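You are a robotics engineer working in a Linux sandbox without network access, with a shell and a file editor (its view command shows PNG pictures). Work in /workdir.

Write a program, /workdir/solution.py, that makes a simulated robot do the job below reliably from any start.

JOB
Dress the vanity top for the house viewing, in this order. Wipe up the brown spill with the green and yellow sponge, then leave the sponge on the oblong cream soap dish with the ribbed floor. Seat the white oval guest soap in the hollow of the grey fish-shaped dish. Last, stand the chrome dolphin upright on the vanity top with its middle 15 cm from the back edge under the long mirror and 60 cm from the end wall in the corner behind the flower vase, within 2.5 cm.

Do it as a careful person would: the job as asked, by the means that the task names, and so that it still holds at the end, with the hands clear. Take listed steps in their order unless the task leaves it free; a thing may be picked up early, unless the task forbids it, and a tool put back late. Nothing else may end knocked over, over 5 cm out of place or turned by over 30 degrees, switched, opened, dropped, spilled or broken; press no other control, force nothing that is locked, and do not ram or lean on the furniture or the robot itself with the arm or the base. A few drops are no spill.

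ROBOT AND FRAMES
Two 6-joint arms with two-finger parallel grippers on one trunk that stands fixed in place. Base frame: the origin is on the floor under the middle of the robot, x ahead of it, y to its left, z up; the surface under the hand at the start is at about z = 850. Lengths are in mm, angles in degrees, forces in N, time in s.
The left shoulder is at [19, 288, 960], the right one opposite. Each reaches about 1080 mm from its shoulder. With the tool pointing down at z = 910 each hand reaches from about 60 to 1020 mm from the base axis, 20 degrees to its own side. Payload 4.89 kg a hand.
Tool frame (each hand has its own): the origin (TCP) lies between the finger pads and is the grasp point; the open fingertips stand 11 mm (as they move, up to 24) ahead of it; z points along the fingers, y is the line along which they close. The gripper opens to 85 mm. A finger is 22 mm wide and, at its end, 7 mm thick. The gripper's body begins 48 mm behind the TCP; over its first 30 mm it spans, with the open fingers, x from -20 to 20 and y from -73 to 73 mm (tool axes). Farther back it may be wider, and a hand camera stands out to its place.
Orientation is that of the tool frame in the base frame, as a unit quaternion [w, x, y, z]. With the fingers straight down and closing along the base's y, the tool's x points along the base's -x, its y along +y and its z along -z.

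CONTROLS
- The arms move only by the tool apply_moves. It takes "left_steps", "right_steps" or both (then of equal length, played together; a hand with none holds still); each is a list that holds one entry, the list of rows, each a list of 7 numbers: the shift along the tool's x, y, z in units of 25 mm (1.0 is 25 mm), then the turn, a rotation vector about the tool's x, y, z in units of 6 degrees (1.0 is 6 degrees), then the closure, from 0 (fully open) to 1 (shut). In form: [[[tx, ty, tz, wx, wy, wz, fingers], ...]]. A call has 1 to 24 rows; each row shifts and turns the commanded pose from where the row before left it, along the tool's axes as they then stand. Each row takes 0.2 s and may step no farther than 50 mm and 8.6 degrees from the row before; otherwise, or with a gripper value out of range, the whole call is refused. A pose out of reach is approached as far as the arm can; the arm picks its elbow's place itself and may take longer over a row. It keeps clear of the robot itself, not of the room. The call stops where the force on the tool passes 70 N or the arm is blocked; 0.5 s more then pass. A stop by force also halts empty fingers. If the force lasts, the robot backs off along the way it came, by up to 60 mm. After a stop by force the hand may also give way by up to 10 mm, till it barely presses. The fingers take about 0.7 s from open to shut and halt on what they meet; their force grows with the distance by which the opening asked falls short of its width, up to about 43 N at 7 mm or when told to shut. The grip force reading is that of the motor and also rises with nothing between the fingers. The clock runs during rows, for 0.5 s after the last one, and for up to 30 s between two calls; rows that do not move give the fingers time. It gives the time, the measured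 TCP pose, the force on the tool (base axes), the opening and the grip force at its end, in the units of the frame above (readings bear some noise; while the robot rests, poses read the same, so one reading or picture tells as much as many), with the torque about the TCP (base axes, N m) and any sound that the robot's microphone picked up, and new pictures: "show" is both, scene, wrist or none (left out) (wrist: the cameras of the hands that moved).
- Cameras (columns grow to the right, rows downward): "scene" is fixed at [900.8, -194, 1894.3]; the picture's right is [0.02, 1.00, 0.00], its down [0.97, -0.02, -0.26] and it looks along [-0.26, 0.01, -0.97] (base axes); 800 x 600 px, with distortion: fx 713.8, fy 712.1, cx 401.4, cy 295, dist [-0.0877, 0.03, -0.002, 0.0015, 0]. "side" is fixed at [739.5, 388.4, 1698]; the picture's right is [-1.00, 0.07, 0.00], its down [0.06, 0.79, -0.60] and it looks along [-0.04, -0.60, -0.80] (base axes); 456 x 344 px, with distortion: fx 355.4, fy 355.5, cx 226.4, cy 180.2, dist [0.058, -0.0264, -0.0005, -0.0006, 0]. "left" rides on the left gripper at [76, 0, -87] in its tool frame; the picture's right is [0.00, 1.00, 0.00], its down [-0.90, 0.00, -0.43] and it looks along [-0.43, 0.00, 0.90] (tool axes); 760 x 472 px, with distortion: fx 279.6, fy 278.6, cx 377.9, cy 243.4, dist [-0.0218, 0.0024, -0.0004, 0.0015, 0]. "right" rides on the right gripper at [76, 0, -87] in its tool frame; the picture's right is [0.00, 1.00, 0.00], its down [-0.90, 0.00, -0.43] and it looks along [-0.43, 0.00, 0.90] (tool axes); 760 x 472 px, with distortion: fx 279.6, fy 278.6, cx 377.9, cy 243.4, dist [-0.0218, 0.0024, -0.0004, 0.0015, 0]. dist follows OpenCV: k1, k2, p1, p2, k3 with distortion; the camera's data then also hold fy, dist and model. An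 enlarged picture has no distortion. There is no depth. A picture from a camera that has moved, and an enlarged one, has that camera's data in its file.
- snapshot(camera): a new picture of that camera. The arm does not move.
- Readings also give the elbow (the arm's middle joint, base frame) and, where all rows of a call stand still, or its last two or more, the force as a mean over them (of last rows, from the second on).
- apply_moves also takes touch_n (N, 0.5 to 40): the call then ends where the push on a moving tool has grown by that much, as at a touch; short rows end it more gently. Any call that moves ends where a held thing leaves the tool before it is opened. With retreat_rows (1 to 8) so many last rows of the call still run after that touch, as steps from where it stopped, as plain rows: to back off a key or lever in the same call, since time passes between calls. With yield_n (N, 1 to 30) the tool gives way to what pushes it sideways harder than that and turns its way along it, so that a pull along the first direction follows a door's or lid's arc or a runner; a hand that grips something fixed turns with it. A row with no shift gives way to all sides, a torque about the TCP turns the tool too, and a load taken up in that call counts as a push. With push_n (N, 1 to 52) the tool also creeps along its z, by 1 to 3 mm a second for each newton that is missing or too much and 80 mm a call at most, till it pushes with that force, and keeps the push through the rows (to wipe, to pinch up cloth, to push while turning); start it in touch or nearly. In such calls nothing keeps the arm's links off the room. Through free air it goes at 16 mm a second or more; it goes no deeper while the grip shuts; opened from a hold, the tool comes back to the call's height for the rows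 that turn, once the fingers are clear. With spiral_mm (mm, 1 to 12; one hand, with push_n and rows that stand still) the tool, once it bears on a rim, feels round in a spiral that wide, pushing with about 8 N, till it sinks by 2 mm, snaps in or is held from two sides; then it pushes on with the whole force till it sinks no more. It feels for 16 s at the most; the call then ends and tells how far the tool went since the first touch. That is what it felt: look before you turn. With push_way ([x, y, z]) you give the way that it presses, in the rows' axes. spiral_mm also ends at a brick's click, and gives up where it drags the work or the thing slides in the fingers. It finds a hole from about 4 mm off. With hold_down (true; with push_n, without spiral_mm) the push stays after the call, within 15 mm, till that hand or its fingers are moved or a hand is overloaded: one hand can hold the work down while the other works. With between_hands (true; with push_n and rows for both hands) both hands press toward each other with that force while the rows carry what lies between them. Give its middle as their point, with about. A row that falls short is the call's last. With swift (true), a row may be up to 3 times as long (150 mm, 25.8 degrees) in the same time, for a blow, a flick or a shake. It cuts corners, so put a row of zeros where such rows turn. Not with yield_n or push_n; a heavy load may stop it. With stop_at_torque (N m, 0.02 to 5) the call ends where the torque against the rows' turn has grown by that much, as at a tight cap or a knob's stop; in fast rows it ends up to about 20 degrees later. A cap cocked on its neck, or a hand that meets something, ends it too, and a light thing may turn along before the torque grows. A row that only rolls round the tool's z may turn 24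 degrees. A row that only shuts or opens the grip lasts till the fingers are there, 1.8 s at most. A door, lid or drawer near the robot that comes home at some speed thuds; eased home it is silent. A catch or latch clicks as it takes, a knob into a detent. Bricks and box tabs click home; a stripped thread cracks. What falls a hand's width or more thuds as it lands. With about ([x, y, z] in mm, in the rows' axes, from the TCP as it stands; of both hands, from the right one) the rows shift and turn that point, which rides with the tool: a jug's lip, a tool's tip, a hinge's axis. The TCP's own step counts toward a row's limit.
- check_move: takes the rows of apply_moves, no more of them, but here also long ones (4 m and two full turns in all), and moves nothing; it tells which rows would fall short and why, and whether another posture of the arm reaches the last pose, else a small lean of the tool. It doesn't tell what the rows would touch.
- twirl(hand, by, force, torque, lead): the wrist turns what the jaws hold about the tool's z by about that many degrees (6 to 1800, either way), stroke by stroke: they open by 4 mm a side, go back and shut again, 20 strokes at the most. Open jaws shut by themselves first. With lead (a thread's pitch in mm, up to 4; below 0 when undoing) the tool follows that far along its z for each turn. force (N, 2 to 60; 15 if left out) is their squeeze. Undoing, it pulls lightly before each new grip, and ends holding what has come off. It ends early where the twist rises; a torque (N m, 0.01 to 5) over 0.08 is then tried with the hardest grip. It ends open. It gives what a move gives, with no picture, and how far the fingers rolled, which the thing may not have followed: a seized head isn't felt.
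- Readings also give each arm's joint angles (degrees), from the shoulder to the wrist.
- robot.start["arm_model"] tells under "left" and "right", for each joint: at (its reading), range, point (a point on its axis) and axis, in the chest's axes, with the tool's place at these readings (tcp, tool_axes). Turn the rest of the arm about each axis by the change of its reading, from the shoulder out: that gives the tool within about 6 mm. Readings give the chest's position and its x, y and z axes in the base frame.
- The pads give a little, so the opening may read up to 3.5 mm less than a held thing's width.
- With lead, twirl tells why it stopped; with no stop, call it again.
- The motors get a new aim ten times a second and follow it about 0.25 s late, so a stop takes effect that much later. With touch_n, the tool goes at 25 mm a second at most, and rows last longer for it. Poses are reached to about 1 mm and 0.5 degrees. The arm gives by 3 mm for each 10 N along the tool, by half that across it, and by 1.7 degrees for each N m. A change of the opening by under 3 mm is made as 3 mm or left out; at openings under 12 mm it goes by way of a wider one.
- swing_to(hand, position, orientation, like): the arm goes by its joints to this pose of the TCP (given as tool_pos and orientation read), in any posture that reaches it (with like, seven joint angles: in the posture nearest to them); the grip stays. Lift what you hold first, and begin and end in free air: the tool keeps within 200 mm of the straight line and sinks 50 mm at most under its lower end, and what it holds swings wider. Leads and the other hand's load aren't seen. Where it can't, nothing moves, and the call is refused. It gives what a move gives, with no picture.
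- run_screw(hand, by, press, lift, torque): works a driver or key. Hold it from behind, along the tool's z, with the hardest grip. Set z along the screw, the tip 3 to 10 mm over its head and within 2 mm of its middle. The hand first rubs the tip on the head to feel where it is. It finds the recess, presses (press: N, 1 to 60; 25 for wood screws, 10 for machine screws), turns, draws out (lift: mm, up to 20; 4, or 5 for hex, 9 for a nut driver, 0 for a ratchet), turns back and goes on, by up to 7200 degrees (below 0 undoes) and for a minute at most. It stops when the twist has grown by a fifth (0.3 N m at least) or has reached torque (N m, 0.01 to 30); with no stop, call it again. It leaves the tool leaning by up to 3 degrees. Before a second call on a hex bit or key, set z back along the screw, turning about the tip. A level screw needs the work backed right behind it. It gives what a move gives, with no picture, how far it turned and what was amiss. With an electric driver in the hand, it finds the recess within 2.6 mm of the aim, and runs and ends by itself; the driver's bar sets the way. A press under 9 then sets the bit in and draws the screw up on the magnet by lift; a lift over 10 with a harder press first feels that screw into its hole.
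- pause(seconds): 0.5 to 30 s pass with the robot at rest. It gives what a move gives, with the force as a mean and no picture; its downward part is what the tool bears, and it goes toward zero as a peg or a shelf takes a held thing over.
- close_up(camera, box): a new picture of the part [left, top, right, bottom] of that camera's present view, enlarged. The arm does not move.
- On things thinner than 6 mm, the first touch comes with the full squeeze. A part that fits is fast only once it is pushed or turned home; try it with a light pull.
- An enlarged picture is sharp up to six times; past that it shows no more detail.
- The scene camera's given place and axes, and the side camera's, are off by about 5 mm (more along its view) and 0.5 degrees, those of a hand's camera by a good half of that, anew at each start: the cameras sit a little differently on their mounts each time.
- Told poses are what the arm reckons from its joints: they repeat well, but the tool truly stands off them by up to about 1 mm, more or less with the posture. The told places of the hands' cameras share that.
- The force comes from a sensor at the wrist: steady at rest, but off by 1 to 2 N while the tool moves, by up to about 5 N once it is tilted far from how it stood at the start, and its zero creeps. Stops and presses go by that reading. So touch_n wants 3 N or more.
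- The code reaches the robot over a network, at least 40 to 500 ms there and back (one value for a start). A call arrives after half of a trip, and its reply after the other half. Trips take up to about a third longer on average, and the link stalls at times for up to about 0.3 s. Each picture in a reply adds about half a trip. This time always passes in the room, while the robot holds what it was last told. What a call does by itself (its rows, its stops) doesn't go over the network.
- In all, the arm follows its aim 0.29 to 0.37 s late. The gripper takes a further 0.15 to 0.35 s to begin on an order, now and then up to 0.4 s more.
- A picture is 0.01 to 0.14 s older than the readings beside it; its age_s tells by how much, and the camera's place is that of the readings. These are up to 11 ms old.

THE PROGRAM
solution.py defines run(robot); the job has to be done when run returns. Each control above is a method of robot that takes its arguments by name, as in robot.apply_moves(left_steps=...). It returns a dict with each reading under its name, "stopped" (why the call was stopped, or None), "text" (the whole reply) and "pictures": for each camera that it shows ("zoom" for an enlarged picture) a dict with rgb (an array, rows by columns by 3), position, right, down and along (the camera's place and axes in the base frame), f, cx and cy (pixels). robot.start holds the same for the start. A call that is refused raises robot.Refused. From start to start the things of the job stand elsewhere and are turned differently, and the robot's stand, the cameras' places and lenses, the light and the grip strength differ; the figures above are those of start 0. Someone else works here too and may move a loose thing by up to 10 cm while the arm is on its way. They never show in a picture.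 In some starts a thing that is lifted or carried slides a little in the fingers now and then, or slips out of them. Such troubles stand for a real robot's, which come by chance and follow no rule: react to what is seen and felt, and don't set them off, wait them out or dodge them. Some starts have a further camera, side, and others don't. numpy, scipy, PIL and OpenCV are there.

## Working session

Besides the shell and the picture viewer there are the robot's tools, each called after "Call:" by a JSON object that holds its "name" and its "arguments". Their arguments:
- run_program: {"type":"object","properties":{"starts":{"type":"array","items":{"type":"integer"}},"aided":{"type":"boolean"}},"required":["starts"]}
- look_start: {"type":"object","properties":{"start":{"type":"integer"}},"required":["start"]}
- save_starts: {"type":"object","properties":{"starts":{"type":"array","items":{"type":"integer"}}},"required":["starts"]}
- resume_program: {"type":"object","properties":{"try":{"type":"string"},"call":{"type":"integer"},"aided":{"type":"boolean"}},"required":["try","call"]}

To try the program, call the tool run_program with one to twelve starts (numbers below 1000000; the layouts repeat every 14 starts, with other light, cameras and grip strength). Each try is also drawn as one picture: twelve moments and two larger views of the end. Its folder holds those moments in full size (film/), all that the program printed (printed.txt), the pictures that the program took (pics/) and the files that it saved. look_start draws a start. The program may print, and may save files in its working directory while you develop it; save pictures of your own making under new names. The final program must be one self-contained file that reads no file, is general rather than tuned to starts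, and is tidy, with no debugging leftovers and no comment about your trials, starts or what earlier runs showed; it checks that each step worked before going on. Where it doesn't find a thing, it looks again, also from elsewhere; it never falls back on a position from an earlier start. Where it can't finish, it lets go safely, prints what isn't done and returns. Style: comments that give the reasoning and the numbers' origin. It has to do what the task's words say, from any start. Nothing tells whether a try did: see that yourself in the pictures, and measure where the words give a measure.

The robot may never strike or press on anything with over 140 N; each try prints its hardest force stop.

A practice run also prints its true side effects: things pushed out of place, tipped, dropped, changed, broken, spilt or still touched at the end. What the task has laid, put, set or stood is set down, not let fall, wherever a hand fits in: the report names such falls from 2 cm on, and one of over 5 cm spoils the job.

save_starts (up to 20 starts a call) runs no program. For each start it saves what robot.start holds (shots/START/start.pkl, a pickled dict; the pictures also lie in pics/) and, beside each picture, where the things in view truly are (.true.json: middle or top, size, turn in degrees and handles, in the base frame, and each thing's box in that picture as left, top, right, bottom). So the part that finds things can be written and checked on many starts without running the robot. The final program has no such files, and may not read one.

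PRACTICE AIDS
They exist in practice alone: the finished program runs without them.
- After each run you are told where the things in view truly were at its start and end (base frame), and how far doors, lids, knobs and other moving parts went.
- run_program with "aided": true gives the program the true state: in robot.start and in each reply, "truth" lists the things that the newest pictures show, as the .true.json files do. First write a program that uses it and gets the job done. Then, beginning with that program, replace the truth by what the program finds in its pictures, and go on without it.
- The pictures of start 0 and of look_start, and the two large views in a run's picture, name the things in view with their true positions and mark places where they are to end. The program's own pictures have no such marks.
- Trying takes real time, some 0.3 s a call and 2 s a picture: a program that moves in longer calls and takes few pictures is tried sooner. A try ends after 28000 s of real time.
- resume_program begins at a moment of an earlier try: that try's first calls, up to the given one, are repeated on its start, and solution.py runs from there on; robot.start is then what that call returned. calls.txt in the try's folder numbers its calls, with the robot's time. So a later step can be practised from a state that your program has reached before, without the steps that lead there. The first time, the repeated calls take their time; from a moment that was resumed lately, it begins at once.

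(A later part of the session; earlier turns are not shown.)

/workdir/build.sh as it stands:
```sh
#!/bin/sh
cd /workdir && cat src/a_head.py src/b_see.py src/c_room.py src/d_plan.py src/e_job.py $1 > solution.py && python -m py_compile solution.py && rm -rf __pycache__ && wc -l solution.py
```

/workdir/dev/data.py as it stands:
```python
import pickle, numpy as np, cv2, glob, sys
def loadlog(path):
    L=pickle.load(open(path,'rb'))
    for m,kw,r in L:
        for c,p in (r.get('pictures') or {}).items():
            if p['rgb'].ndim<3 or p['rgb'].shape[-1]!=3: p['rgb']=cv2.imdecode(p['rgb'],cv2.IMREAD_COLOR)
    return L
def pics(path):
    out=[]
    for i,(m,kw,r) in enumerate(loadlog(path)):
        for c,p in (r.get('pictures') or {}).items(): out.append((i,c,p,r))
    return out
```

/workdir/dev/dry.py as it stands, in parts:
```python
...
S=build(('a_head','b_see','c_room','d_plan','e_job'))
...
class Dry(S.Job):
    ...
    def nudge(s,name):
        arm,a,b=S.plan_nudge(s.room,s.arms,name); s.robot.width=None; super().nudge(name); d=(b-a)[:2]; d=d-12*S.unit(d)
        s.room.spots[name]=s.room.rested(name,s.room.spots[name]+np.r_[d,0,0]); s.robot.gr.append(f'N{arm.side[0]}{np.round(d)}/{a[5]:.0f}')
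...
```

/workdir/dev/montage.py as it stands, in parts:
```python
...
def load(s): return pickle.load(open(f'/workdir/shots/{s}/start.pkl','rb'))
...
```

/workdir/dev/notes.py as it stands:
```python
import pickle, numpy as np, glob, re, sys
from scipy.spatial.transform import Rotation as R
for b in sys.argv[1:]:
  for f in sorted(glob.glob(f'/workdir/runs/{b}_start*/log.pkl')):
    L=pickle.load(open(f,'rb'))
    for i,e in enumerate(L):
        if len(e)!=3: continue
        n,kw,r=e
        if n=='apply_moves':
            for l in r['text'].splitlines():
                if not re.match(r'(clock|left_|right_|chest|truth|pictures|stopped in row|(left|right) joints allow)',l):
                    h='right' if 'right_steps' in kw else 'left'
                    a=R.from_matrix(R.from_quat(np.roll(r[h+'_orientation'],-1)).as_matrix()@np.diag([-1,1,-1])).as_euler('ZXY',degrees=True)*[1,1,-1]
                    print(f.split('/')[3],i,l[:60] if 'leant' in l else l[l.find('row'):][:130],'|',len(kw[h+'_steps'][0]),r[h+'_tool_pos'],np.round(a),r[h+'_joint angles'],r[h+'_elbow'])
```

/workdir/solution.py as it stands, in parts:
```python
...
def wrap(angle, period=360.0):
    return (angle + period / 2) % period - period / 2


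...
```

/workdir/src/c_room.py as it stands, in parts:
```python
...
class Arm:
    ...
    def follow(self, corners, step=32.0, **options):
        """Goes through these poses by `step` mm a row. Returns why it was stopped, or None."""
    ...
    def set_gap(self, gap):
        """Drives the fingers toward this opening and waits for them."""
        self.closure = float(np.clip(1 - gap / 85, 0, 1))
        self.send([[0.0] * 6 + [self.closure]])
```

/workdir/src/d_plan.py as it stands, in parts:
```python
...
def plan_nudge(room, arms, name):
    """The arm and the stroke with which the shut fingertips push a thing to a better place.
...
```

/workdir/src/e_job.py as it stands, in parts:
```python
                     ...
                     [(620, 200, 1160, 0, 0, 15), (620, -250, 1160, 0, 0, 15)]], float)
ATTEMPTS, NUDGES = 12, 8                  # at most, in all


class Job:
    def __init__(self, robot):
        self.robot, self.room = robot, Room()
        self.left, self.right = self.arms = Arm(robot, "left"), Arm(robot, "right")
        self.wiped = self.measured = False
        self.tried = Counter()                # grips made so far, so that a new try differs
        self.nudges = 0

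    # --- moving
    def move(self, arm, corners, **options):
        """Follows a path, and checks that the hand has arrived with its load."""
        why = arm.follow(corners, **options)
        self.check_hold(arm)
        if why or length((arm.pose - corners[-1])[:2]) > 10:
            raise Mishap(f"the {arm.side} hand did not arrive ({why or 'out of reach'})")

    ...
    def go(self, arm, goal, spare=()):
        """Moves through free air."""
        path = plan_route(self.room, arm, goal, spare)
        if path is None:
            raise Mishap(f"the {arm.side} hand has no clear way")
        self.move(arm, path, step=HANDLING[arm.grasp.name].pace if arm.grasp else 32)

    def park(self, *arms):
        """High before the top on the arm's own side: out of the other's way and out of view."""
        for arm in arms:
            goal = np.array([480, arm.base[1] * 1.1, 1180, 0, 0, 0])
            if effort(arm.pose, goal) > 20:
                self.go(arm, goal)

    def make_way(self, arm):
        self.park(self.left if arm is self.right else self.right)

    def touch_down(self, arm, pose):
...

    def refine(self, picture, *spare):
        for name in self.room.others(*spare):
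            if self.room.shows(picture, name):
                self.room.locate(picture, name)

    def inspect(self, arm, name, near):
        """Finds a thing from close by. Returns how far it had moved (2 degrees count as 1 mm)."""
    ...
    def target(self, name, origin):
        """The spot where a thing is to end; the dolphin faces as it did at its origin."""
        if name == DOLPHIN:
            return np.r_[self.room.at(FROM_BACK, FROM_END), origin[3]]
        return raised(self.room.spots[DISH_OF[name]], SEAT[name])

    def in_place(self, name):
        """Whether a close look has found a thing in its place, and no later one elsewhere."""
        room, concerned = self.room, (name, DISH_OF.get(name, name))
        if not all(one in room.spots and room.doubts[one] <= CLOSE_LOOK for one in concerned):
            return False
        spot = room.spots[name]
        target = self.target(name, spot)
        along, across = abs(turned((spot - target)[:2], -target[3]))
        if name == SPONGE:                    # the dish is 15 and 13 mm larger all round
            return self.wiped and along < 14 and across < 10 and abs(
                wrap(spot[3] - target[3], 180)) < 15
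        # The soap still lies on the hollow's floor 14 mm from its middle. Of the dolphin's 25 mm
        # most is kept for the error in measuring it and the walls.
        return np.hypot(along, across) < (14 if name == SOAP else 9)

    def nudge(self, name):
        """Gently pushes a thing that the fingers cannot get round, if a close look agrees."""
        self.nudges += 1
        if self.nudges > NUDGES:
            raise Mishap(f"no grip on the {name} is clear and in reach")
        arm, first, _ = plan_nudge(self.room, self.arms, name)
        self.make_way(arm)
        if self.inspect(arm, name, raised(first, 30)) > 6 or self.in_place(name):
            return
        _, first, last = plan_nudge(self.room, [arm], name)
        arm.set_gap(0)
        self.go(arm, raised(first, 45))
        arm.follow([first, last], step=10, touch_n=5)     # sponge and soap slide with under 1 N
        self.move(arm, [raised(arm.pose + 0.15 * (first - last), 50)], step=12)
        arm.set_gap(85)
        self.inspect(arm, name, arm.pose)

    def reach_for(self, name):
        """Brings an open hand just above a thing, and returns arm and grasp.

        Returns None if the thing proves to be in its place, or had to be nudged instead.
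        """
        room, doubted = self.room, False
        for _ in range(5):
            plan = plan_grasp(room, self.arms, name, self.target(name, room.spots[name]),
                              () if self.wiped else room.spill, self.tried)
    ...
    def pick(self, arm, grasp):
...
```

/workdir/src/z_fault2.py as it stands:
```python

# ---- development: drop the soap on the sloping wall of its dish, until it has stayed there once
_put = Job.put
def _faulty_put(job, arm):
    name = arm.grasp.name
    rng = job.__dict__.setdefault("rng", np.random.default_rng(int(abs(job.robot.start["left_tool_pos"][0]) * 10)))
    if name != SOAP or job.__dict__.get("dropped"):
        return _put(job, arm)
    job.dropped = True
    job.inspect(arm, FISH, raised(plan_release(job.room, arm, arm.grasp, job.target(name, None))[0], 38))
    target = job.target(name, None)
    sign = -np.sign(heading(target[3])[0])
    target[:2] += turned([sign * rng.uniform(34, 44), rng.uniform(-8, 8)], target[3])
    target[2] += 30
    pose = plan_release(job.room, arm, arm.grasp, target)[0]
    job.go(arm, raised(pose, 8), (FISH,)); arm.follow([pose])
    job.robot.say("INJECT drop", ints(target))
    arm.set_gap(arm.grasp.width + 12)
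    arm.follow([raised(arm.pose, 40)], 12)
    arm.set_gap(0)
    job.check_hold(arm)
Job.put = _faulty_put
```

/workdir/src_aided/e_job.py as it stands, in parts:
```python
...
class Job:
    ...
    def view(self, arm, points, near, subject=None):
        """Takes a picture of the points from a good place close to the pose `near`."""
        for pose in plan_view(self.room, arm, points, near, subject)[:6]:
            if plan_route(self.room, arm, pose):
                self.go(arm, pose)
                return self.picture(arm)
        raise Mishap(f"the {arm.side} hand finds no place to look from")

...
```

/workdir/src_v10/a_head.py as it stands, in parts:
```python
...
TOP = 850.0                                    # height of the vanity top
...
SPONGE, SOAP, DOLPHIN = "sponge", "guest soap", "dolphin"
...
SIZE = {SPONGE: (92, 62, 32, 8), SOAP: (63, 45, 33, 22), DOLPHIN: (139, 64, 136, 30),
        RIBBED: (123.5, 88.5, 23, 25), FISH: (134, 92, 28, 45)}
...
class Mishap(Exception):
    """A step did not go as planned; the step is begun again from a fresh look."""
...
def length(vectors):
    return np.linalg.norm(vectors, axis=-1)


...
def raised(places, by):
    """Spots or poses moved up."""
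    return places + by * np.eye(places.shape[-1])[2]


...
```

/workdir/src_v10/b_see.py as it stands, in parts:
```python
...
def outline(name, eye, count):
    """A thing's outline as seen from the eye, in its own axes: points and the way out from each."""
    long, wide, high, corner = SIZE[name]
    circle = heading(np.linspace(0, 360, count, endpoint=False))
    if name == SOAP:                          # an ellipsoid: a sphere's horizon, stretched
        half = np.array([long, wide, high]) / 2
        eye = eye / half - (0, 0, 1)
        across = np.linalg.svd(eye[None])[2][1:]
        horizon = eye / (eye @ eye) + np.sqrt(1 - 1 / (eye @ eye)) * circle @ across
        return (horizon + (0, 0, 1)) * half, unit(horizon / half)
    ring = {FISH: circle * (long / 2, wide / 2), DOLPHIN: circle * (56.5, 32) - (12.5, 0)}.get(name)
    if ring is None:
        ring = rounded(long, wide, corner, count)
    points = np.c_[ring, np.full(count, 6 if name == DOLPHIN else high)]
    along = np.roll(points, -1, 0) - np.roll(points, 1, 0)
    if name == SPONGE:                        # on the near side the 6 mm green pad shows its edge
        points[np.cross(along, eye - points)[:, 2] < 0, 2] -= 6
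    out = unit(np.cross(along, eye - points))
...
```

```bash
cd /workdir && python - <<'EOF'
import json
d=json.load(open('shots/8/pics/000_scene.true.json')); d=d if isinstance(d,list) else d.get('things',d)
for t in d:
    if 'dish' in t['name'] or 'soap' in t['name']: print({k:v for k,v in t.items() if k!='box'})
EOF
cd dev && python - <<'EOF'
import cv2, numpy as np
from data import loadlog
ims=[]
for run,lo,hi in(('014_start71',72,76),('014_start74',72,77),('014_start71',140,151),('011_start60',96,102)):
    L=loadlog(f'/workdir/runs/{run}/log.pkl')
    for i in range(hi,lo-1,-1):
        p=L[i][2]['pictures'].get('right')
        t=[t for t in L[i][2].get('truth',[]) if t['name']=='spa dish'] if p else None
        if t:
            c=np.array([p['right'],p['down'],p['along']])@(np.array(t[0]['top'])+[0,0,15]-p['position']); u,v=p['cx']+p['f']*c[0]/c[2],p['cy']+p['f']*c[1]/c[2]
            im=cv2.getRectSubPix(np.ascontiguousarray(p['rgb']),(190,190),(float(u),float(v))); im=cv2.resize(im,None,fx=2,fy=2,interpolation=cv2.INTER_CUBIC)
            cv2.putText(im,f'{run} {i}',(5,20),0,.6,(255,0,0),2); ims.append(im); break
cv2.imwrite('a.png',np.hstack(ims)[...,::-1])
EOF
```

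```text
{'name': 'soap dish', 'centre': [778.0, 67.0, 862.0], 'size': [125.0, 90.0, 24.0], 'yaw': 179.0, 'tilt': 0, 'foot_top_z': [850.0, 874.0]}
{'name': 'guest soap', 'centre': [682.0, -422.0, 867.0], 'size': [64.0, 46.0, 33.0], 'yaw': 101.0, 'tilt': 0, 'foot_top_z': [850.0, 883.0]}
{'name': 'spa dish', 'top': [839.0, -264.0, 854.0], 'size': [71.0, 49.0], 'yaw': -90.0}
```

View /workdir/dev/a.png

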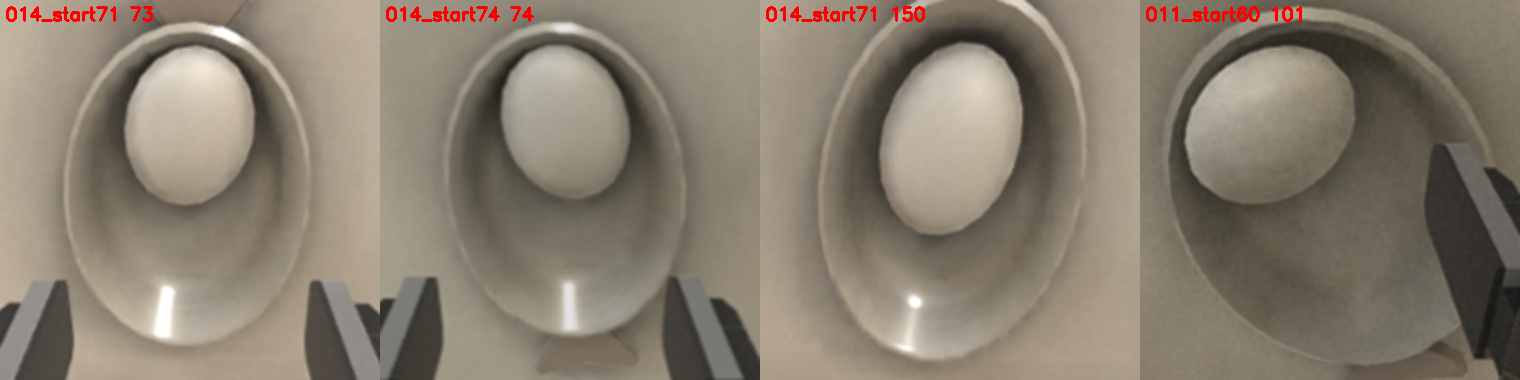

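```bash
cd /workdir && python - <<'EOF'
def sub(path, old, new):
    s = open(path).read()
    assert s.count(old) == 1, (path, old, s.count(old))
    open(path, "w").write(s.replace(old, new))
s = open("src/e_job.py").read()
a, b = s.index("    def nudge(self, name):"), s.index("    def reach_for(self, name):")
s = s[:a] + '''    def nudge(self, name):
        """Gently pushes a thing that the fingers cannot get round, if a close look agrees."""
        spot = self.room.spots[name]
        arm = min(self.arms, key=lambda arm: length(arm.base - spot[:3]))
        self.make_way(arm)
        over = np.r_[spot[:2], TOP + SIZE[name][2] + 30, 0, 0, 0]
        if self.inspect(arm, name, over) > 6 or self.in_place(name):
            return
        if self.nudges[name] >= NUDGES:
            raise Mishap(f"no grip on the {name} is clear and in reach")
        self.nudges[name] += 1
        arm, first, last = plan_nudge(self.room, self.arms, name)
        self.make_way(arm)
        arm.set_gap(0)
        self.go(arm, raised(first, 45))
        arm.follow([first, last], step=10, touch_n=5)     # what does not slide at 5 N is stuck
        self.move(arm, [raised(arm.pose + 0.15 * (first - last), 50)], step=12)
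        arm.set_gap(85)
        self.inspect(arm, name, arm.pose)

''' + s[b:]
open("src/e_job.py", "w").write(s)
sub("src/e_job.py", "ATTEMPTS, NUDGES = 12, 8                  # at most, in all\n",
    "ATTEMPTS = 12                             # fresh starts after a mishap, before giving up\nNUDGES = 5                                # pushes for one thing, at most\n")
sub("src/e_job.py", "        self.nudges = 0\n", "        self.nudges = Counter()\n")
sub("src/e_job.py", '''        # The soap still lies on the hollow's floor 14 mm from its middle. Of the dolphin's 25 mm
        # most is kept for the error in measuring it and the walls.
        return np.hypot(along, across) < (14 if name == SOAP else 9)
''', '''        if name == SOAP:
            # It is seated once its middle is over the hollow's flat floor, 71 by 49 mm. One that
            # lies in the outer half of that gets a push toward the middle first.
            return np.hypot(along / 35.5, across / 24.5) < (0.85 if self.nudges[SOAP] else 0.5)
        return np.hypot(along, across) < 9    # keeps most of the 25 mm for errors in measuring
''')
sub("dev/dry.py", "arm,a,b=S.plan_nudge(s.room,s.arms,name); s.robot.width=None; super().nudge(name); d", "arm,a,b=S.plan_nudge(s.room,s.arms,name); s.robot.width=None; super().nudge(name); d")
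EOF
./build.sh && awk 'length > 100 {print FILENAME": "FNR": "length}' src/[a-e]_*.py; cd dev && export OMP_NUM_THREADS=1 OPENBLAS_NUM_THREADS=1 && (timeout 570 python dry.py 100,103 > /tmp/d1.txt 2>&1 & timeout 570 python dry.py 104,105 > /tmp/d2.txt 2>&1; wait); cat /tmp/d1.txt /tmp/d2.txt | grep -v "\[\]$" | cut -c1-200; cat /tmp/d1.txt /tmp/d2.txt | wc -l; cd .. && ./build.sh "src/z_dev.py src/z_fault2.py"
```

```text
1263 solution.py
9/100 guest soap by fish dish [94 11 31]: ['l0/0'] high [46] rows 130 5s ['the guest soap can be neither gripped nor pushed free', 'the guest soap can be neither gripped nor pushed free', 'the guest s
0/103 sponge by dolphin [ 82 -58 199]: ['r0/-30'] high [38] rows 62 22s ['the right hand has no clear way', 'the right hand has no clear way', 'the right hand has no clear way', 'FAILED']
7/104 sponge by dolphin [-77 -55 346]: ['r180/40', 'r180/30', 'r180/40'] high [38] rows 163 19s ['the right hand has no clear way', 'the right hand has no clear way', 'the right hand has no clear way'
23
1368 solution.py
```

Call:
{"name": "run_program", "arguments": {"starts": [71,74,77], "aided": true}}

```text
start 71: the program ran to its end; ended at 260 s after 98 calls; force stops 0; side effects: none; picture: runs/015_start71/film.png
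truly, at the start (base frame, mm): sponge middle [706.0, -10.0, 866.0]; soap dish middle [936.0, 0.0, 862.0], turned 32.0 degrees; guest soap middle [680.0, -546.0, 867.0], turned 56.0 degrees; spa dish top [896.0, -191.0, 854.0], turned 176.0 degrees; chrome dolphin middle [810.0, -450.0, 918.0], turned -180.0 degrees; vanity top top [780.0, -250.0, 850.0], turned -180.0 degrees
truly, at the end (base frame, mm): sponge middle [938.0, 1.0, 880.0]; soap dish middle [936.0, 0.0, 862.0], turned 32.0 degrees; guest soap middle [872.0, -190.0, 871.0], turned -7.0 degrees; spa dish top [899.0, -191.0, 854.0], turned 176.0 degrees; chrome dolphin middle [883.0, -504.0, 918.0], turned 180.0 degrees; vanity top top [780.0, -250.0, 850.0], turned -180.0 degrees
truly, parts that move: window basin hot tap turns from 0 (shut) to 90 (open) degrees: 0 at the start, 0 to 0 on the way, 0 at the end; left power point switch turns from -10 (shut) to 10 (open) degrees: -10 at the start, -10 to -10 on the way, -10 at the end; right power point switch turns from -10 (shut) to 10 (open) degrees: -10 at the start, -10 to -10 on the way, -10 at the end; vanity top drawer slides from 0 (shut) to 293 (open) mm: 0 at the start, 0 to 0 on the way, 0 at the end; side basin cold tap turns from 0 (shut) to 90 (open) degrees: 0 at the start, 0 to 0 on the way, 0 at the end
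Looking again, because the guest soap slipped out of the fingers.
The spill is wiped up, and sponge, soap and dolphin are in their places.

start 74: the program ran to its end; ended at 258 s after 101 calls; force stops 0; side effects: none; picture: runs/015_start74/film.png
truly, at the start (base frame, mm): sponge middle [749.0, 134.0, 866.0]; soap dish middle [947.0, 15.0, 862.0], turned -128.0 degrees; guest soap middle [730.0, -213.0, 867.0], turned 91.0 degrees; spa dish top [900.0, -150.0, 854.0], turned -17.0 degrees; chrome dolphin middle [816.0, -352.0, 918.0], turned 180.0 degrees; vanity top top [830.0, -200.0, 850.0], turned 180.0 degrees
truly, at the end (base frame, mm): sponge middle [947.0, 16.0, 880.0]; soap dish middle [947.0, 15.0, 862.0], turned -128.0 degrees; guest soap middle [880.0, -141.0, 871.0], turned 170.0 degrees; spa dish top [900.0, -150.0, 854.0], turned -17.0 degrees; chrome dolphin middle [932.0, -451.0, 918.0], turned -179.0 degrees; vanity top top [830.0, -200.0, 850.0], turned 180.0 degrees
truly, parts that move: window basin hot tap turns from 0 (shut) to 90 (open) degrees: 0 at the start, 0 to 0 on the way, 0 at the end; left power point switch turns from -10 (shut) to 10 (open) degrees: -10 at the start, -10 to -10 on the way, -10 at the end; vanity top drawer slides from 0 (shut) to 293 (open) mm: 0 at the start, 0 to 0 on the way, 0 at the end; side basin cold tap turns from 0 (shut) to 90 (open) degrees: 0 at the start, 0 to 0 on the way, 0 at the end
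Looking again, because the guest soap slipped out of the fingers.
The spill is wiped up, and sponge, soap and dolphin are in their places.

start 77: the program ran to its end; ended at 278 s after 118 calls; force stops 0; side effects: none; picture: runs/015_start77/film.png
truly, at the start (base frame, mm): sponge middle [830.0, 63.0, 866.0]; soap dish middle [966.0, 7.0, 862.0], turned 94.0 degrees; guest soap middle [673.0, -363.0, 867.0], turned -15.0 degrees; spa dish top [985.0, -277.0, 854.0], turned 40.0 degrees; chrome dolphin middle [823.0, -502.0, 918.0], turned -180.0 degrees; vanity top top [830.0, -250.0, 850.0], turned -180.0 degrees
truly, at the end (base frame, mm): sponge middle [959.0, 6.0, 880.0]; soap dish middle [959.0, 7.0, 862.0], turned 93.0 degrees; guest soap middle [967.0, -290.0, 871.0], turned 41.0 degrees; spa dish top [985.0, -277.0, 854.0], turned 40.0 degrees; chrome dolphin middle [926.0, -500.0, 918.0], turned -167.0 degrees; vanity top top [830.0, -250.0, 850.0], turned -180.0 degrees
truly, parts that move: window basin hot tap turns from 0 (shut) to 90 (open) degrees: 0 at the start, 0 to 0 on the way, 0 at the end; side basin cold tap turns from 0 (shut) to 90 (open) degrees: 0 at the start, 0 to 0 on the way, 0 at the end; vanity top drawer slides from 0 (shut) to 293 (open) mm: 0 at the start, 0 to 0 on the way, 0 at the end
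Looking again, because the guest soap slipped out of the fingers.
Looking again, because the dolphin slipped out of the fingers.
The spill is wiped up, and sponge, soap and dolphin are in their places.
```

```bash
cd /workdir && for d in runs/015_start*; do echo "== $d"; grep -E -v " loc .* ok " $d/debug.txt | sed -n '/INJECT drop/,/reach_for dolphin/p' | grep -v survey | cut -c1-130 | head -9; done; echo notes:; python dev/notes.py 014 015; ./build.sh; python -m pyflakes solution.py 2>&1 | head; sed -n '/^# -* the job/,/def look(self/p' solution.py | head -40; sed -n '/def in_place/,/def pick/p' solution.py
```

```text
== runs/015_start71
52 INJECT drop [855, -188, 884, 0]
53 [truth] guest soap [853, -188, 883, -6] -> [861, -189, 859, -8]
55 MISHAP in put the guest soap slipped out of the fingers
69 nudge guest soap
76 STOP stopped in row 10 (right hand): the force on the tool changed by as mu
76 [truth] guest soap [861, -189, 859, -8] -> [872, -190, 854, -7]
80 nudge guest soap
86 reach_for dolphin right yaw 180 pitch 10 pt [2, 0, 112] last 0.85
== runs/015_start74
59 INJECT drop [857, -134, 884, 163]
60 [truth] guest soap [859, -134, 883, 164] -> [880, -141, 854, 170]
62 MISHAP in put the guest soap slipped out of the fingers
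83 nudge guest soap
89 reach_for dolphin right yaw 180 pitch 10 pt [2, 0, 112] last 0.84
== runs/015_start77
51 INJECT drop [954, -297, 884, 42]
52 [truth] guest soap [956, -295, 885, 43] -> [967, -290, 854, 41]
54 MISHAP in put the guest soap slipped out of the fingers
68 nudge guest soap
79 nudge guest soap
85 reach_for dolphin right yaw 180 pitch 10 pt [2, 0, 112] last 0.83
notes:
1263 solution.py
python3.13: No module named pyflakes
# ------------------------------------------------------------------------------------- the job

# Poses of the left and the right hand for an overview. The first pair leans forward, so that the
# walls are in view; the others see the top from elsewhere.
LOOKOUTS = np.array([[(540, 110, 1260, 0, 0, 22), (540, -420, 1260, 0, 0, 22)],
                     [(720, 30, 1200, 0, 0, 0), (720, -400, 1200, 0, 0, 0)],
                     [(620, 200, 1160, 0, 0, 15), (620, -250, 1160, 0, 0, 15)]], float)
ATTEMPTS = 12                             # fresh starts after a mishap, before giving up
NUDGES = 5                                # pushes for one thing, at most


class Job:
    def __init__(self, robot):
        self.robot, self.room = robot, Room()
        self.left, self.right = self.arms = Arm(robot, "left"), Arm(robot, "right")
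        self.wiped = self.measured = False
        self.tried = Counter()                # grips made so far, so that a new try differs
        self.nudges = Counter()

    # --- moving

    def move(self, arm, corners, **options):
        """Follows a path, and checks that the hand has arrived with its load."""
        why = arm.follow(corners, **options)
        self.check_hold(arm)
        if why or length((arm.pose - corners[-1])[:2]) > 10:
            raise Mishap(f"the {arm.side} hand did not arrive ({why or 'out of reach'})")

    def check_hold(self, arm):
        if arm.grasp and not arm.loaded:
            raise Mishap(f"the {arm.grasp.name} slipped out of the fingers")

    def go(self, arm, goal, spare=()):
        """Moves through free air."""
        path = plan_route(self.room, arm, goal, spare)
        if path is None:
            raise Mishap(f"the {arm.side} hand has no clear way")
        self.move(arm, path, step=HANDLING[arm.grasp.name].pace if arm.grasp else 32)

    def park(self, *arms):
    def in_place(self, name):
        """Whether a close look has found a thing in its place, and no later one elsewhere."""
        room, concerned = self.room, (name, DISH_OF.get(name, name))
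        if not all(one in room.spots and room.doubts[one] <= CLOSE_LOOK for one in concerned):
            return False
        spot = room.spots[name]
        target = self.target(name, spot)
        along, across = abs(turned((spot - target)[:2], -target[3]))
        if name == SPONGE:                    # the dish is 15 and 13 mm larger all round
            return self.wiped and along < 14 and across < 10 and abs(
                wrap(spot[3] - target[3], 180)) < 15
        if name == SOAP:
            # It is seated once its middle is over the hollow's flat floor, 71 by 49 mm. One that
            # lies in the outer half of that gets a push toward the middle first.
            return np.hypot(along / 35.5, across / 24.5) < (0.85 if self.nudges[SOAP] else 0.5)
        return np.hypot(along, across) < 9    # keeps most of the 25 mm for errors in measuring

    def nudge(self, name):
        """Gently pushes a thing that the fingers cannot get round, if a close look agrees."""
        spot = self.room.spots[name]
        arm = min(self.arms, key=lambda arm: length(arm.base - spot[:3]))
        self.make_way(arm)
        over = np.r_[spot[:2], TOP + SIZE[name][2] + 30, 0, 0, 0]
        if self.inspect(arm, name, over) > 6 or self.in_place(name):
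            return
        if self.nudges[name] >= NUDGES:
            raise Mishap(f"no grip on the {name} is clear and in reach")
        self.nudges[name] += 1
        arm, first, last = plan_nudge(self.room, self.arms, name)
        self.make_way(arm)
        arm.set_gap(0)
        self.go(arm, raised(first, 45))
        arm.follow([first, last], step=10, touch_n=5)     # what does not slide at 5 N is stuck
        self.move(arm, [raised(arm.pose + 0.15 * (first - last), 50)], step=12)
        arm.set_gap(85)
        self.inspect(arm, name, arm.pose)

    def reach_for(self, name):
        """Brings an open hand just above a thing, and returns arm and grasp.

        Returns None if the thing proves to be in its place, or had to be nudged instead.
        """
        room, doubted = self.room, False
        for _ in range(5):
            plan = plan_grasp(room, self.arms, name, self.target(name, room.spots[name]),
                              () if self.wiped else room.spill, self.tried)
            if plan is None:
                self.nudge(name)
                return None
            arm, grasp = plan
            self.make_way(arm)
            arm.closure = 1 - opening(grasp) / 85
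            moved = self.inspect(arm, name, raised(arm.holding(grasp, room.spots[name]), 30))
            if self.in_place(name):
                return None
            if moved > 20 or grip_strain(room, arm, grasp) >= NO_WAY:
                continue
            spot = grasp.origin = room.spots[name]
            self.go(arm, raised(arm.holding(grasp, spot), rise_for(grasp)),
                    (name, *room.dishes_under(name, spot)))
            # The fingers now hide part of it, so this last look only asks whether it is still
            # there. It is overruled if it has just been proved wrong by a clear view.
            score, now = track(self.look(arm), name, spot, 15)
            there = score > 0.7 * SURE[name] and length((now - spot)[:2]) < 6
            if there or (doubted and moved < 4):
                return arm, grasp
            doubted = True
        raise Mishap(f"the {name} does not keep still")

    def pick(self, arm, grasp):
```

```bash
cd /workdir && python - <<'EOF'
def sub(path, old, new):
    s = open(path).read()
    assert s.count(old) == 1, (path, old, s.count(old))
    open(path, "w").write(s.replace(old, new))
sub("src/e_job.py", '''            return self.wiped and along < 14 and across < 10 and abs(
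                wrap(spot[3] - target[3], 180)) < 15
        if name == SOAP:
            # It is seated once its middle is over the hollow's flat floor, 71 by 49 mm. One that
            # lies in the outer half of that gets a push toward the middle first.
            return np.hypot(along / 35.5, across / 24.5) < (0.85 if self.nudges[SOAP] else 0.5)
''', '''            askew = abs(wrap(spot[3] - target[3], 180))
            return self.wiped and along < 14 and across < 10 and askew < 15
        if name == SOAP:                      # its middle 5 mm within the flat floor of 71 by 49 mm
            return np.hypot(along / 30.5, across / 19.5) < 1
''')
sub("src/e_job.py", '''        self.nudges = Counter()
''', '''        self.nudges = Counter()               # pushes given to each thing
''')
sub("src/e_job.py", '''    def make_way(self, arm):
        self.park(''', '''    def make_way(self, arm):
        """Only one arm is over the top at a time."""
        self.park(''')
sub("src/e_job.py", '''    def pick(self, arm, grasp):
''', '''    def pick(self, arm, grasp):
        """Grips and lifts a thing, and checks by the opening that it sits as planned."""
''')
sub("src/e_job.py", '''    def refine(self, picture, *spare):
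''', '''    def refine(self, picture, *spare):
        """Corrects the spots of the things that happen to be in view."""
''')
EOF
./build.sh && awk 'length > 100 {print FILENAME": "FNR": "length}' solution.py; python - <<'EOF'
import ast, re
src=open('/workdir/solution.py').read(); t=ast.parse(src)
names=[n.name for n in ast.walk(t) if isinstance(n,(ast.FunctionDef,ast.ClassDef))]+[x.id for n in t.body if isinstance(n,ast.Assign) for g in n.targets for x in ast.walk(g) if isinstance(x,ast.Name)]+[a.asname or a.name for n in t.body if isinstance(n,(ast.Import,ast.ImportFrom)) for a in n.names]
print('unused:',[n for n in set(names) if len(re.findall(r'\b'+n+r'\b',src))<2])
print('suspect words:',re.findall(r'(?i).*\b(?:truth|debug|open\(|pickle|trial|start \d|aided|earlier run).*',src))
EOF
md5sum solution.py
```

```text
1264 solution.py
unused: []
suspect words: []
d6c092108ed1407d823b1a24b6629798  solution.py
```

Call:
{"name": "run_program", "arguments": {"starts": [79,80,81,82,83,84,85,86,87,88,89,90], "aided": false}}

```text
start 79: the program ran to its end; ended at 186 s after 74 calls; force stops 0; side effects: none; picture: runs/016_start79/film.png
truly, at the start (base frame, mm): sponge middle [693.0, 25.0, 866.0]; soap dish middle [891.0, 139.0, 862.0], turned 81.0 degrees; guest soap middle [793.0, -271.0, 867.0], turned -67.0 degrees; spa dish top [944.0, -123.0, 854.0], turned 8.0 degrees; chrome dolphin middle [771.0, -515.0, 918.0], turned -180.0 degrees; vanity top top [830.0, -200.0, 850.0], turned -180.0 degrees
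truly, at the end (base frame, mm): sponge middle [891.0, 139.0, 880.0]; soap dish middle [891.0, 139.0, 862.0], turned 81.0 degrees; guest soap middle [943.0, -124.0, 871.0], turned -170.0 degrees; spa dish top [944.0, -124.0, 854.0], turned 8.0 degrees; chrome dolphin middle [927.0, -451.0, 918.0], turned 179.0 degrees; vanity top top [830.0, -200.0, 850.0], turned -180.0 degrees
truly, parts that move: window basin hot tap turns from 0 (shut) to 90 (open) degrees: 0 at the start, 0 to 0 on the way, 0 at the end; left power point switch turns from -10 (shut) to 10 (open) degrees: -10 at the start, -10 to -10 on the way, -10 at the end; vanity top drawer slides from 0 (shut) to 293 (open) mm: 0 at the start, 0 to 0 on the way, 0 at the end; side basin cold tap turns from 0 (shut) to 90 (open) degrees: 0 at the start, 0 to 0 on the way, 0 at the end
The spill is wiped up, and sponge, soap and dolphin are in their places.

start 80: the program ran to its end; ended at 217 s after 95 calls; force stops 0; side effects: none; picture: runs/016_start80/film.png
truly, at the start (base frame, mm): sponge middle [700.0, 0.0, 866.0]; soap dish middle [876.0, 112.0, 862.0], turned -130.0 degrees; guest soap middle [773.0, -467.0, 867.0], turned -107.0 degrees; spa dish top [872.0, -128.0, 854.0], turned -113.0 degrees; chrome dolphin middle [787.0, -368.0, 918.0], turned -180.0 degrees; vanity top top [780.0, -200.0, 850.0], turned -180.0 degrees
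truly, at the end (base frame, mm): sponge middle [876.0, 112.0, 881.0]; soap dish middle [876.0, 112.0, 862.0], turned -130.0 degrees; guest soap middle [868.0, -126.0, 871.0], turned -107.0 degrees; spa dish top [870.0, -127.0, 854.0], turned -112.0 degrees; chrome dolphin middle [880.0, -447.0, 918.0], turned -179.0 degrees; vanity top top [780.0, -200.0, 850.0], turned -180.0 degrees
truly, parts that move: window basin hot tap turns from 0 (shut) to 90 (open) degrees: 0 at the start, 0 to 0 on the way, 0 at the end; vanity top drawer slides from 0 (shut) to 293 (open) mm: 0 at the start, 0 to 0 on the way, 0 at the end; side basin cold tap turns from 0 (shut) to 90 (open) degrees: 0 at the start, 0 to 0 on the way, 0 at the end
Looking again, because the guest soap slipped out of the fingers.
The spill is wiped up, and sponge, soap and dolphin are in their places.

start 81: the program ran to its end; ended at 150 s after 73 calls; force stops 0; side effects: none; picture: runs/016_start81/film.png
truly, at the start (base frame, mm): sponge middle [637.0, 58.0, 866.0]; soap dish middle [831.0, 97.0, 862.0], turned 98.0 degrees; guest soap middle [785.0, -187.0, 867.0], turned 33.0 degrees; spa dish top [908.0, -190.0, 854.0], turned 90.0 degrees; chrome dolphin middle [710.0, -488.0, 918.0], turned -180.0 degrees; vanity top top [730.0, -200.0, 850.0], turned -180.0 degrees
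truly, at the end (base frame, mm): sponge middle [831.0, 97.0, 880.0]; soap dish middle [831.0, 97.0, 862.0], turned 98.0 degrees; guest soap middle [909.0, -191.0, 871.0], turned 83.0 degrees; spa dish top [908.0, -190.0, 854.0], turned 90.0 degrees; chrome dolphin middle [832.0, -454.0, 918.0], turned 178.0 degrees; vanity top top [730.0, -200.0, 850.0], turned -180.0 degrees
truly, parts that move: window basin hot tap turns from 0 (shut) to 90 (open) degrees: 0 at the start, 0 to 0 on the way, 0 at the end; vanity top drawer slides from 0 (shut) to 293 (open) mm: 0 at the start, 0 to 0 on the way, 0 at the end; side basin cold tap turns from 0 (shut) to 90 (open) degrees: 0 at the start, 0 to 0 on the way, 0 at the end
The spill is wiped up, and sponge, soap and dolphin are in their places.

start 82: the program ran to its end; ended at 189 s after 75 calls; force stops 0; side effects: none; picture: runs/016_start82/film.png
truly, at the start (base frame, mm): sponge middle [641.0, 73.0, 866.0]; soap dish middle [909.0, 115.0, 862.0], turned -160.0 degrees; guest soap middle [789.0, -460.0, 867.0], turned -44.0 degrees; spa dish top [899.0, -183.0, 854.0], turned -125.0 degrees; chrome dolphin middle [807.0, -377.0, 918.0], turned 180.0 degrees; vanity top top [780.0, -200.0, 850.0], turned 180.0 degrees
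truly, at the end (base frame, mm): sponge middle [909.0, 114.0, 880.0]; soap dish middle [909.0, 115.0, 862.0], turned -160.0 degrees; guest soap middle [898.0, -183.0, 871.0], turned -121.0 degrees; spa dish top [899.0, -183.0, 854.0], turned -125.0 degrees; chrome dolphin middle [881.0, -453.0, 918.0], turned -180.0 degrees; vanity top top [780.0, -200.0, 850.0], turned 180.0 degrees
truly, parts that move: window basin hot tap turns from 0 (shut) to 90 (open) degrees: 0 at the start, 0 to 0 on the way, 0 at the end; vanity top drawer slides from 0 (shut) to 293 (open) mm: 0 at the start, 0 to 0 on the way, 0 at the end; side basin cold tap turns from 0 (shut) to 90 (open) degrees: 0 at the start, 0 to 0 on the way, 0 at the end
The spill is wiped up, and sponge, soap and dolphin are in their places.

start 83: the program ran to its end; ended at 155 s after 73 calls; force stops 0; side effects: none; picture: runs/016_start83/film.png
truly, at the start (base frame, mm): sponge middle [576.0, 92.0, 866.0]; soap dish middle [868.0, -59.0, 862.0], turned 77.0 degrees; guest soap middle [849.0, -438.0, 867.0], turned -157.0 degrees; spa dish top [822.0, -272.0, 854.0], turned 90.0 degrees; chrome dolphin middle [681.0, -395.0, 918.0], turned 180.0 degrees; vanity top top [730.0, -200.0, 850.0], turned 180.0 degrees
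truly, at the end (base frame, mm): sponge middle [868.0, -59.0, 880.0]; soap dish middle [868.0, -59.0, 862.0], turned 77.0 degrees; guest soap middle [824.0, -272.0, 871.0], turned -96.0 degrees; spa dish top [823.0, -272.0, 854.0], turned 90.0 degrees; chrome dolphin middle [824.0, -452.0, 918.0], turned -179.0 degrees; vanity top top [730.0, -200.0, 850.0], turned 180.0 degrees
truly, parts that move: window basin hot tap turns from 0 (shut) to 90 (open) degrees: 0 at the start, 0 to 0 on the way, 0 at the end; vanity top drawer slides from 0 (shut) to 293 (open) mm: 0 at the start, 0 to 0 on the way, 0 at the end; side basin cold tap turns from 0 (shut) to 90 (open) degrees: 0 at the start, 0 to 0 on the way, 0 at the end
The spill is wiped up, and sponge, soap and dolphin are in their places.

start 84: the program ran to its end; ended at 181 s after 73 calls; force stops 0; side effects: none; picture: runs/016_start84/film.png
truly, at the start (base frame, mm): sponge middle [675.0, 30.0, 866.0]; soap dish middle [858.0, 34.0, 862.0], turned -28.0 degrees; guest soap middle [777.0, -244.0, 867.0], turned 88.0 degrees; spa dish top [901.0, -243.0, 854.0], turned 117.0 degrees; chrome dolphin middle [723.0, -455.0, 918.0], turned -180.0 degrees; vanity top top [780.0, -200.0, 850.0], turned -180.0 degrees
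truly, at the end (base frame, mm): sponge middle [859.0, 34.0, 880.0]; soap dish middle [858.0, 34.0, 862.0], turned -28.0 degrees; guest soap middle [896.0, -245.0, 871.0], turned 112.0 degrees; spa dish top [899.0, -245.0, 854.0], turned 116.0 degrees; chrome dolphin middle [878.0, -448.0, 918.0], turned -180.0 degrees; vanity top top [780.0, -200.0, 850.0], turned -180.0 degrees
truly, parts that move: window basin hot tap turns from 0 (shut) to 90 (open) degrees: 0 at the start, 0 to 0 on the way, 0 at the end; left power point switch turns from -10 (shut) to 10 (open) degrees: -10 at the start, -10 to -10 on the way, -10 at the end; right power point switch turns from -10 (shut) to 10 (open) degrees: -10 at the start, -10 to -10 on the way, -10 at the end; vanity top drawer slides from 0 (shut) to 293 (open) mm: 0 at the start, 0 to 0 on the way, 0 at the end; side basin cold tap turns from 0 (shut) to 90 (open) degrees: 0 at the start, 0 to 0 on the way, 0 at the end
The spill is wiped up, and sponge, soap and dolphin are in their places.

start 85: the program ran to its end; ended at 316 s after 134 calls; force stops 0; side effects: none; picture: runs/016_start85/film.png
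truly, at the start (base frame, mm): sponge middle [706.0, -10.0, 866.0]; soap dish middle [936.0, 0.0, 862.0], turned 32.0 degrees; guest soap middle [680.0, -546.0, 867.0], turned 56.0 degrees; spa dish top [896.0, -191.0, 854.0], turned 176.0 degrees; chrome dolphin middle [810.0, -450.0, 918.0], turned -180.0 degrees; vanity top top [780.0, -250.0, 850.0], turned -180.0 degrees
truly, at the end (base frame, mm): sponge middle [938.0, 0.0, 880.0]; soap dish middle [936.0, 0.0, 862.0], turned 32.0 degrees; guest soap middle [898.0, -188.0, 871.0], turned -1.0 degrees; spa dish top [897.0, -189.0, 854.0], turned 177.0 degrees; chrome dolphin middle [879.0, -498.0, 918.0], turned -180.0 degrees; vanity top top [780.0, -250.0, 850.0], turned -180.0 degrees
truly, parts that move: window basin hot tap turns from 0 (shut) to 90 (open) degrees: 0 at the start, 0 to 0 on the way, 0 at the end; left power point switch turns from -10 (shut) to 10 (open) degrees: -10 at the start, -10 to -10 on the way, -10 at the end; vanity top drawer slides from 0 (shut) to 293 (open) mm: 0 at the start, 0 to 0 on the way, 0 at the end; side basin cold tap turns from 0 (shut) to 90 (open) degrees: 0 at the start, 0 to 0 on the way, 0 at the end
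Looking again, because the guest soap slipped out of the fingers.
Looking again, because the guest soap slipped out of the fingers.
Looking again, because the dolphin slipped out of the fingers.
The spill is wiped up, and sponge, soap and dolphin are in their places.

start 86: the program ran to its end; ended at 164 s after 74 calls; force stops 0; side effects: none; picture: runs/016_start86/film.png
truly, at the start (base frame, mm): sponge middle [586.0, 56.0, 866.0]; soap dish middle [756.0, 96.0, 862.0], turned -19.0 degrees; guest soap middle [831.0, -307.0, 867.0], turned 53.0 degrees; spa dish top [817.0, -95.0, 854.0], turned -49.0 degrees; chrome dolphin middle [624.0, -444.0, 918.0], turned -180.0 degrees; vanity top top [730.0, -200.0, 850.0], turned -180.0 degrees; fish soap dish middle [824.0, -103.0, 865.0], turned -49.0 degrees
truly, at the end (base frame, mm): sponge middle [756.0, 96.0, 880.0]; soap dish middle [756.0, 96.0, 862.0], turned -20.0 degrees; guest soap middle [815.0, -95.0, 871.0], turned 132.0 degrees; spa dish top [816.0, -95.0, 854.0], turned -48.0 degrees; chrome dolphin middle [831.0, -452.0, 918.0], turned -179.0 degrees; vanity top top [730.0, -200.0, 850.0], turned -180.0 degrees
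truly, parts that move: window basin hot tap turns from 0 (shut) to 90 (open) degrees: 0 at the start, 0 to 0 on the way, 0 at the end; vanity top drawer slides from 0 (shut) to 293 (open) mm: 0 at the start, 0 to 0 on the way, 0 at the end; side basin cold tap turns from 0 (shut) to 90 (open) degrees: 0 at the start, 0 to 0 on the way, 0 at the end
The spill is wiped up, and sponge, soap and dolphin are in their places.

start 87: the program ran to its end; ended at 171 s after 73 calls; force stops 0; side effects: none; picture: runs/016_start87/film.png
truly, at the start (base frame, mm): sponge middle [764.0, -19.0, 866.0]; soap dish middle [906.0, 18.0, 862.0], turned -66.0 degrees; guest soap middle [721.0, -380.0, 867.0], turned -79.0 degrees; spa dish top [897.0, -339.0, 854.0], turned 73.0 degrees; chrome dolphin middle [616.0, -507.0, 918.0], turned -180.0 degrees; vanity top top [730.0, -250.0, 850.0], turned -180.0 degrees
truly, at the end (base frame, mm): sponge middle [908.0, 16.0, 880.0]; soap dish middle [906.0, 18.0, 862.0], turned -66.0 degrees; guest soap middle [895.0, -339.0, 871.0], turned -108.0 degrees; spa dish top [892.0, -338.0, 854.0], turned 71.0 degrees; chrome dolphin middle [825.0, -502.0, 918.0], turned -180.0 degrees; vanity top top [730.0, -250.0, 850.0], turned -180.0 degrees
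truly, parts that move: window basin hot tap turns from 0 (shut) to 90 (open) degrees: 0 at the start, 0 to 0 on the way, 0 at the end; vanity top drawer slides from 0 (shut) to 293 (open) mm: 0 at the start, 0 to 0 on the way, 0 at the end; side basin cold tap turns from 0 (shut) to 90 (open) degrees: 0 at the start, 0 to 0 on the way, 0 at the end
The spill is wiped up, and sponge, soap and dolphin are in their places.

start 88: the program ran to its end; ended at 191 s after 80 calls; force stops 0; side effects: none; picture: runs/016_start88/film.png
truly, at the start (base frame, mm): sponge middle [749.0, 134.0, 866.0]; soap dish middle [947.0, 15.0, 862.0], turned -128.0 degrees; guest soap middle [730.0, -213.0, 867.0], turned 91.0 degrees; spa dish top [900.0, -150.0, 854.0], turned -17.0 degrees; chrome dolphin middle [816.0, -352.0, 918.0], turned -180.0 degrees; vanity top top [830.0, -200.0, 850.0], turned -180.0 degrees
truly, at the end (base frame, mm): sponge middle [951.0, 23.0, 882.0]; soap dish middle [948.0, 17.0, 862.0], turned -128.0 degrees; guest soap middle [897.0, -149.0, 871.0], turned -15.0 degrees; spa dish top [900.0, -150.0, 854.0], turned -17.0 degrees; chrome dolphin middle [933.0, -453.0, 918.0], turned 179.0 degrees; vanity top top [830.0, -200.0, 850.0], turned -180.0 degrees
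truly, parts that move: window basin hot tap turns from 0 (shut) to 90 (open) degrees: 0 at the start, 0 to 0 on the way, 0 at the end; left power point switch turns from -10 (shut) to 10 (open) degrees: -10 at the start, -10 to -10 on the way, -10 at the end; right power point switch turns from -10 (shut) to 10 (open) degrees: -10 at the start, -10 to -10 on the way, -10 at the end; vanity top drawer slides from 0 (shut) to 293 (open) mm: 0 at the start, 0 to 0 on the way, 0 at the end; side basin cold tap turns from 0 (shut) to 90 (open) degrees: 0 at the start, 0 to 0 on the way, 0 at the end
The spill is wiped up, and sponge, soap and dolphin are in their places.

start 89: the program ran to its end; ended at 187 s after 75 calls; force stops 0; side effects: none; picture: runs/016_start89/film.png
truly, at the start (base frame, mm): sponge middle [716.0, 49.0, 866.0]; soap dish middle [936.0, 6.0, 862.0], turned 10.0 degrees; guest soap middle [668.0, -249.0, 867.0], turned -77.0 degrees; spa dish top [942.0, -185.0, 854.0], turned 117.0 degrees; chrome dolphin middle [818.0, -436.0, 918.0], turned -180.0 degrees; vanity top top [830.0, -200.0, 850.0], turned -180.0 degrees
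truly, at the end (base frame, mm): sponge middle [937.0, 6.0, 879.0]; soap dish middle [936.0, 6.0, 862.0], turned 10.0 degrees; guest soap middle [940.0, -182.0, 871.0], turned 125.0 degrees; spa dish top [941.0, -185.0, 854.0], turned 117.0 degrees; chrome dolphin middle [932.0, -450.0, 918.0], turned 179.0 degrees; vanity top top [830.0, -200.0, 850.0], turned -180.0 degrees
truly, parts that move: window basin hot tap turns from 0 (shut) to 90 (open) degrees: 0 at the start, 0 to 0 on the way, 0 at the end; left power point switch turns from -10 (shut) to 10 (open) degrees: -10 at the start, -10 to -10 on the way, -10 at the end; vanity top drawer slides from 0 (shut) to 293 (open) mm: 0 at the start, 0 to 0 on the way, 0 at the end; side basin cold tap turns from 0 (shut) to 90 (open) degrees: 0 at the start, 0 to 0 on the way, 0 at the end
The spill is wiped up, and sponge, soap and dolphin are in their places.

start 90: the program ran to its end; ended at 169 s after 74 calls; force stops 0; side effects: none; picture: runs/016_start90/film.png
truly, at the start (base frame, mm): sponge middle [669.0, 26.0, 866.0]; soap dish middle [889.0, 47.0, 862.0], turned -131.0 degrees; guest soap middle [572.0, -532.0, 867.0], turned -104.0 degrees; spa dish top [799.0, -310.0, 854.0], turned 124.0 degrees; chrome dolphin middle [779.0, -563.0, 918.0], turned -180.0 degrees; vanity top top [730.0, -250.0, 850.0], turned -180.0 degrees; fish soap dish middle [793.0, -301.0, 865.0], turned 124.0 degrees
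truly, at the end (base frame, mm): sponge middle [891.0, 48.0, 880.0]; soap dish middle [889.0, 47.0, 862.0], turned -131.0 degrees; guest soap middle [798.0, -309.0, 871.0], turned -60.0 degrees; spa dish top [799.0, -310.0, 854.0], turned 124.0 degrees; chrome dolphin middle [829.0, -501.0, 918.0], turned 178.0 degrees; vanity top top [730.0, -250.0, 850.0], turned -180.0 degrees
truly, parts that move: window basin hot tap turns from 0 (shut) to 90 (open) degrees: 0 at the start, 0 to 0 on the way, 0 at the end; vanity top drawer slides from 0 (shut) to 293 (open) mm: 0 at the start, 0 to 0 on the way, 0 at the end; side basin cold tap turns from 0 (shut) to 90 (open) degrees: 0 at the start, 0 to 0 on the way, 0 at the end
The spill is wiped up, and sponge, soap and dolphin are in their places.
```

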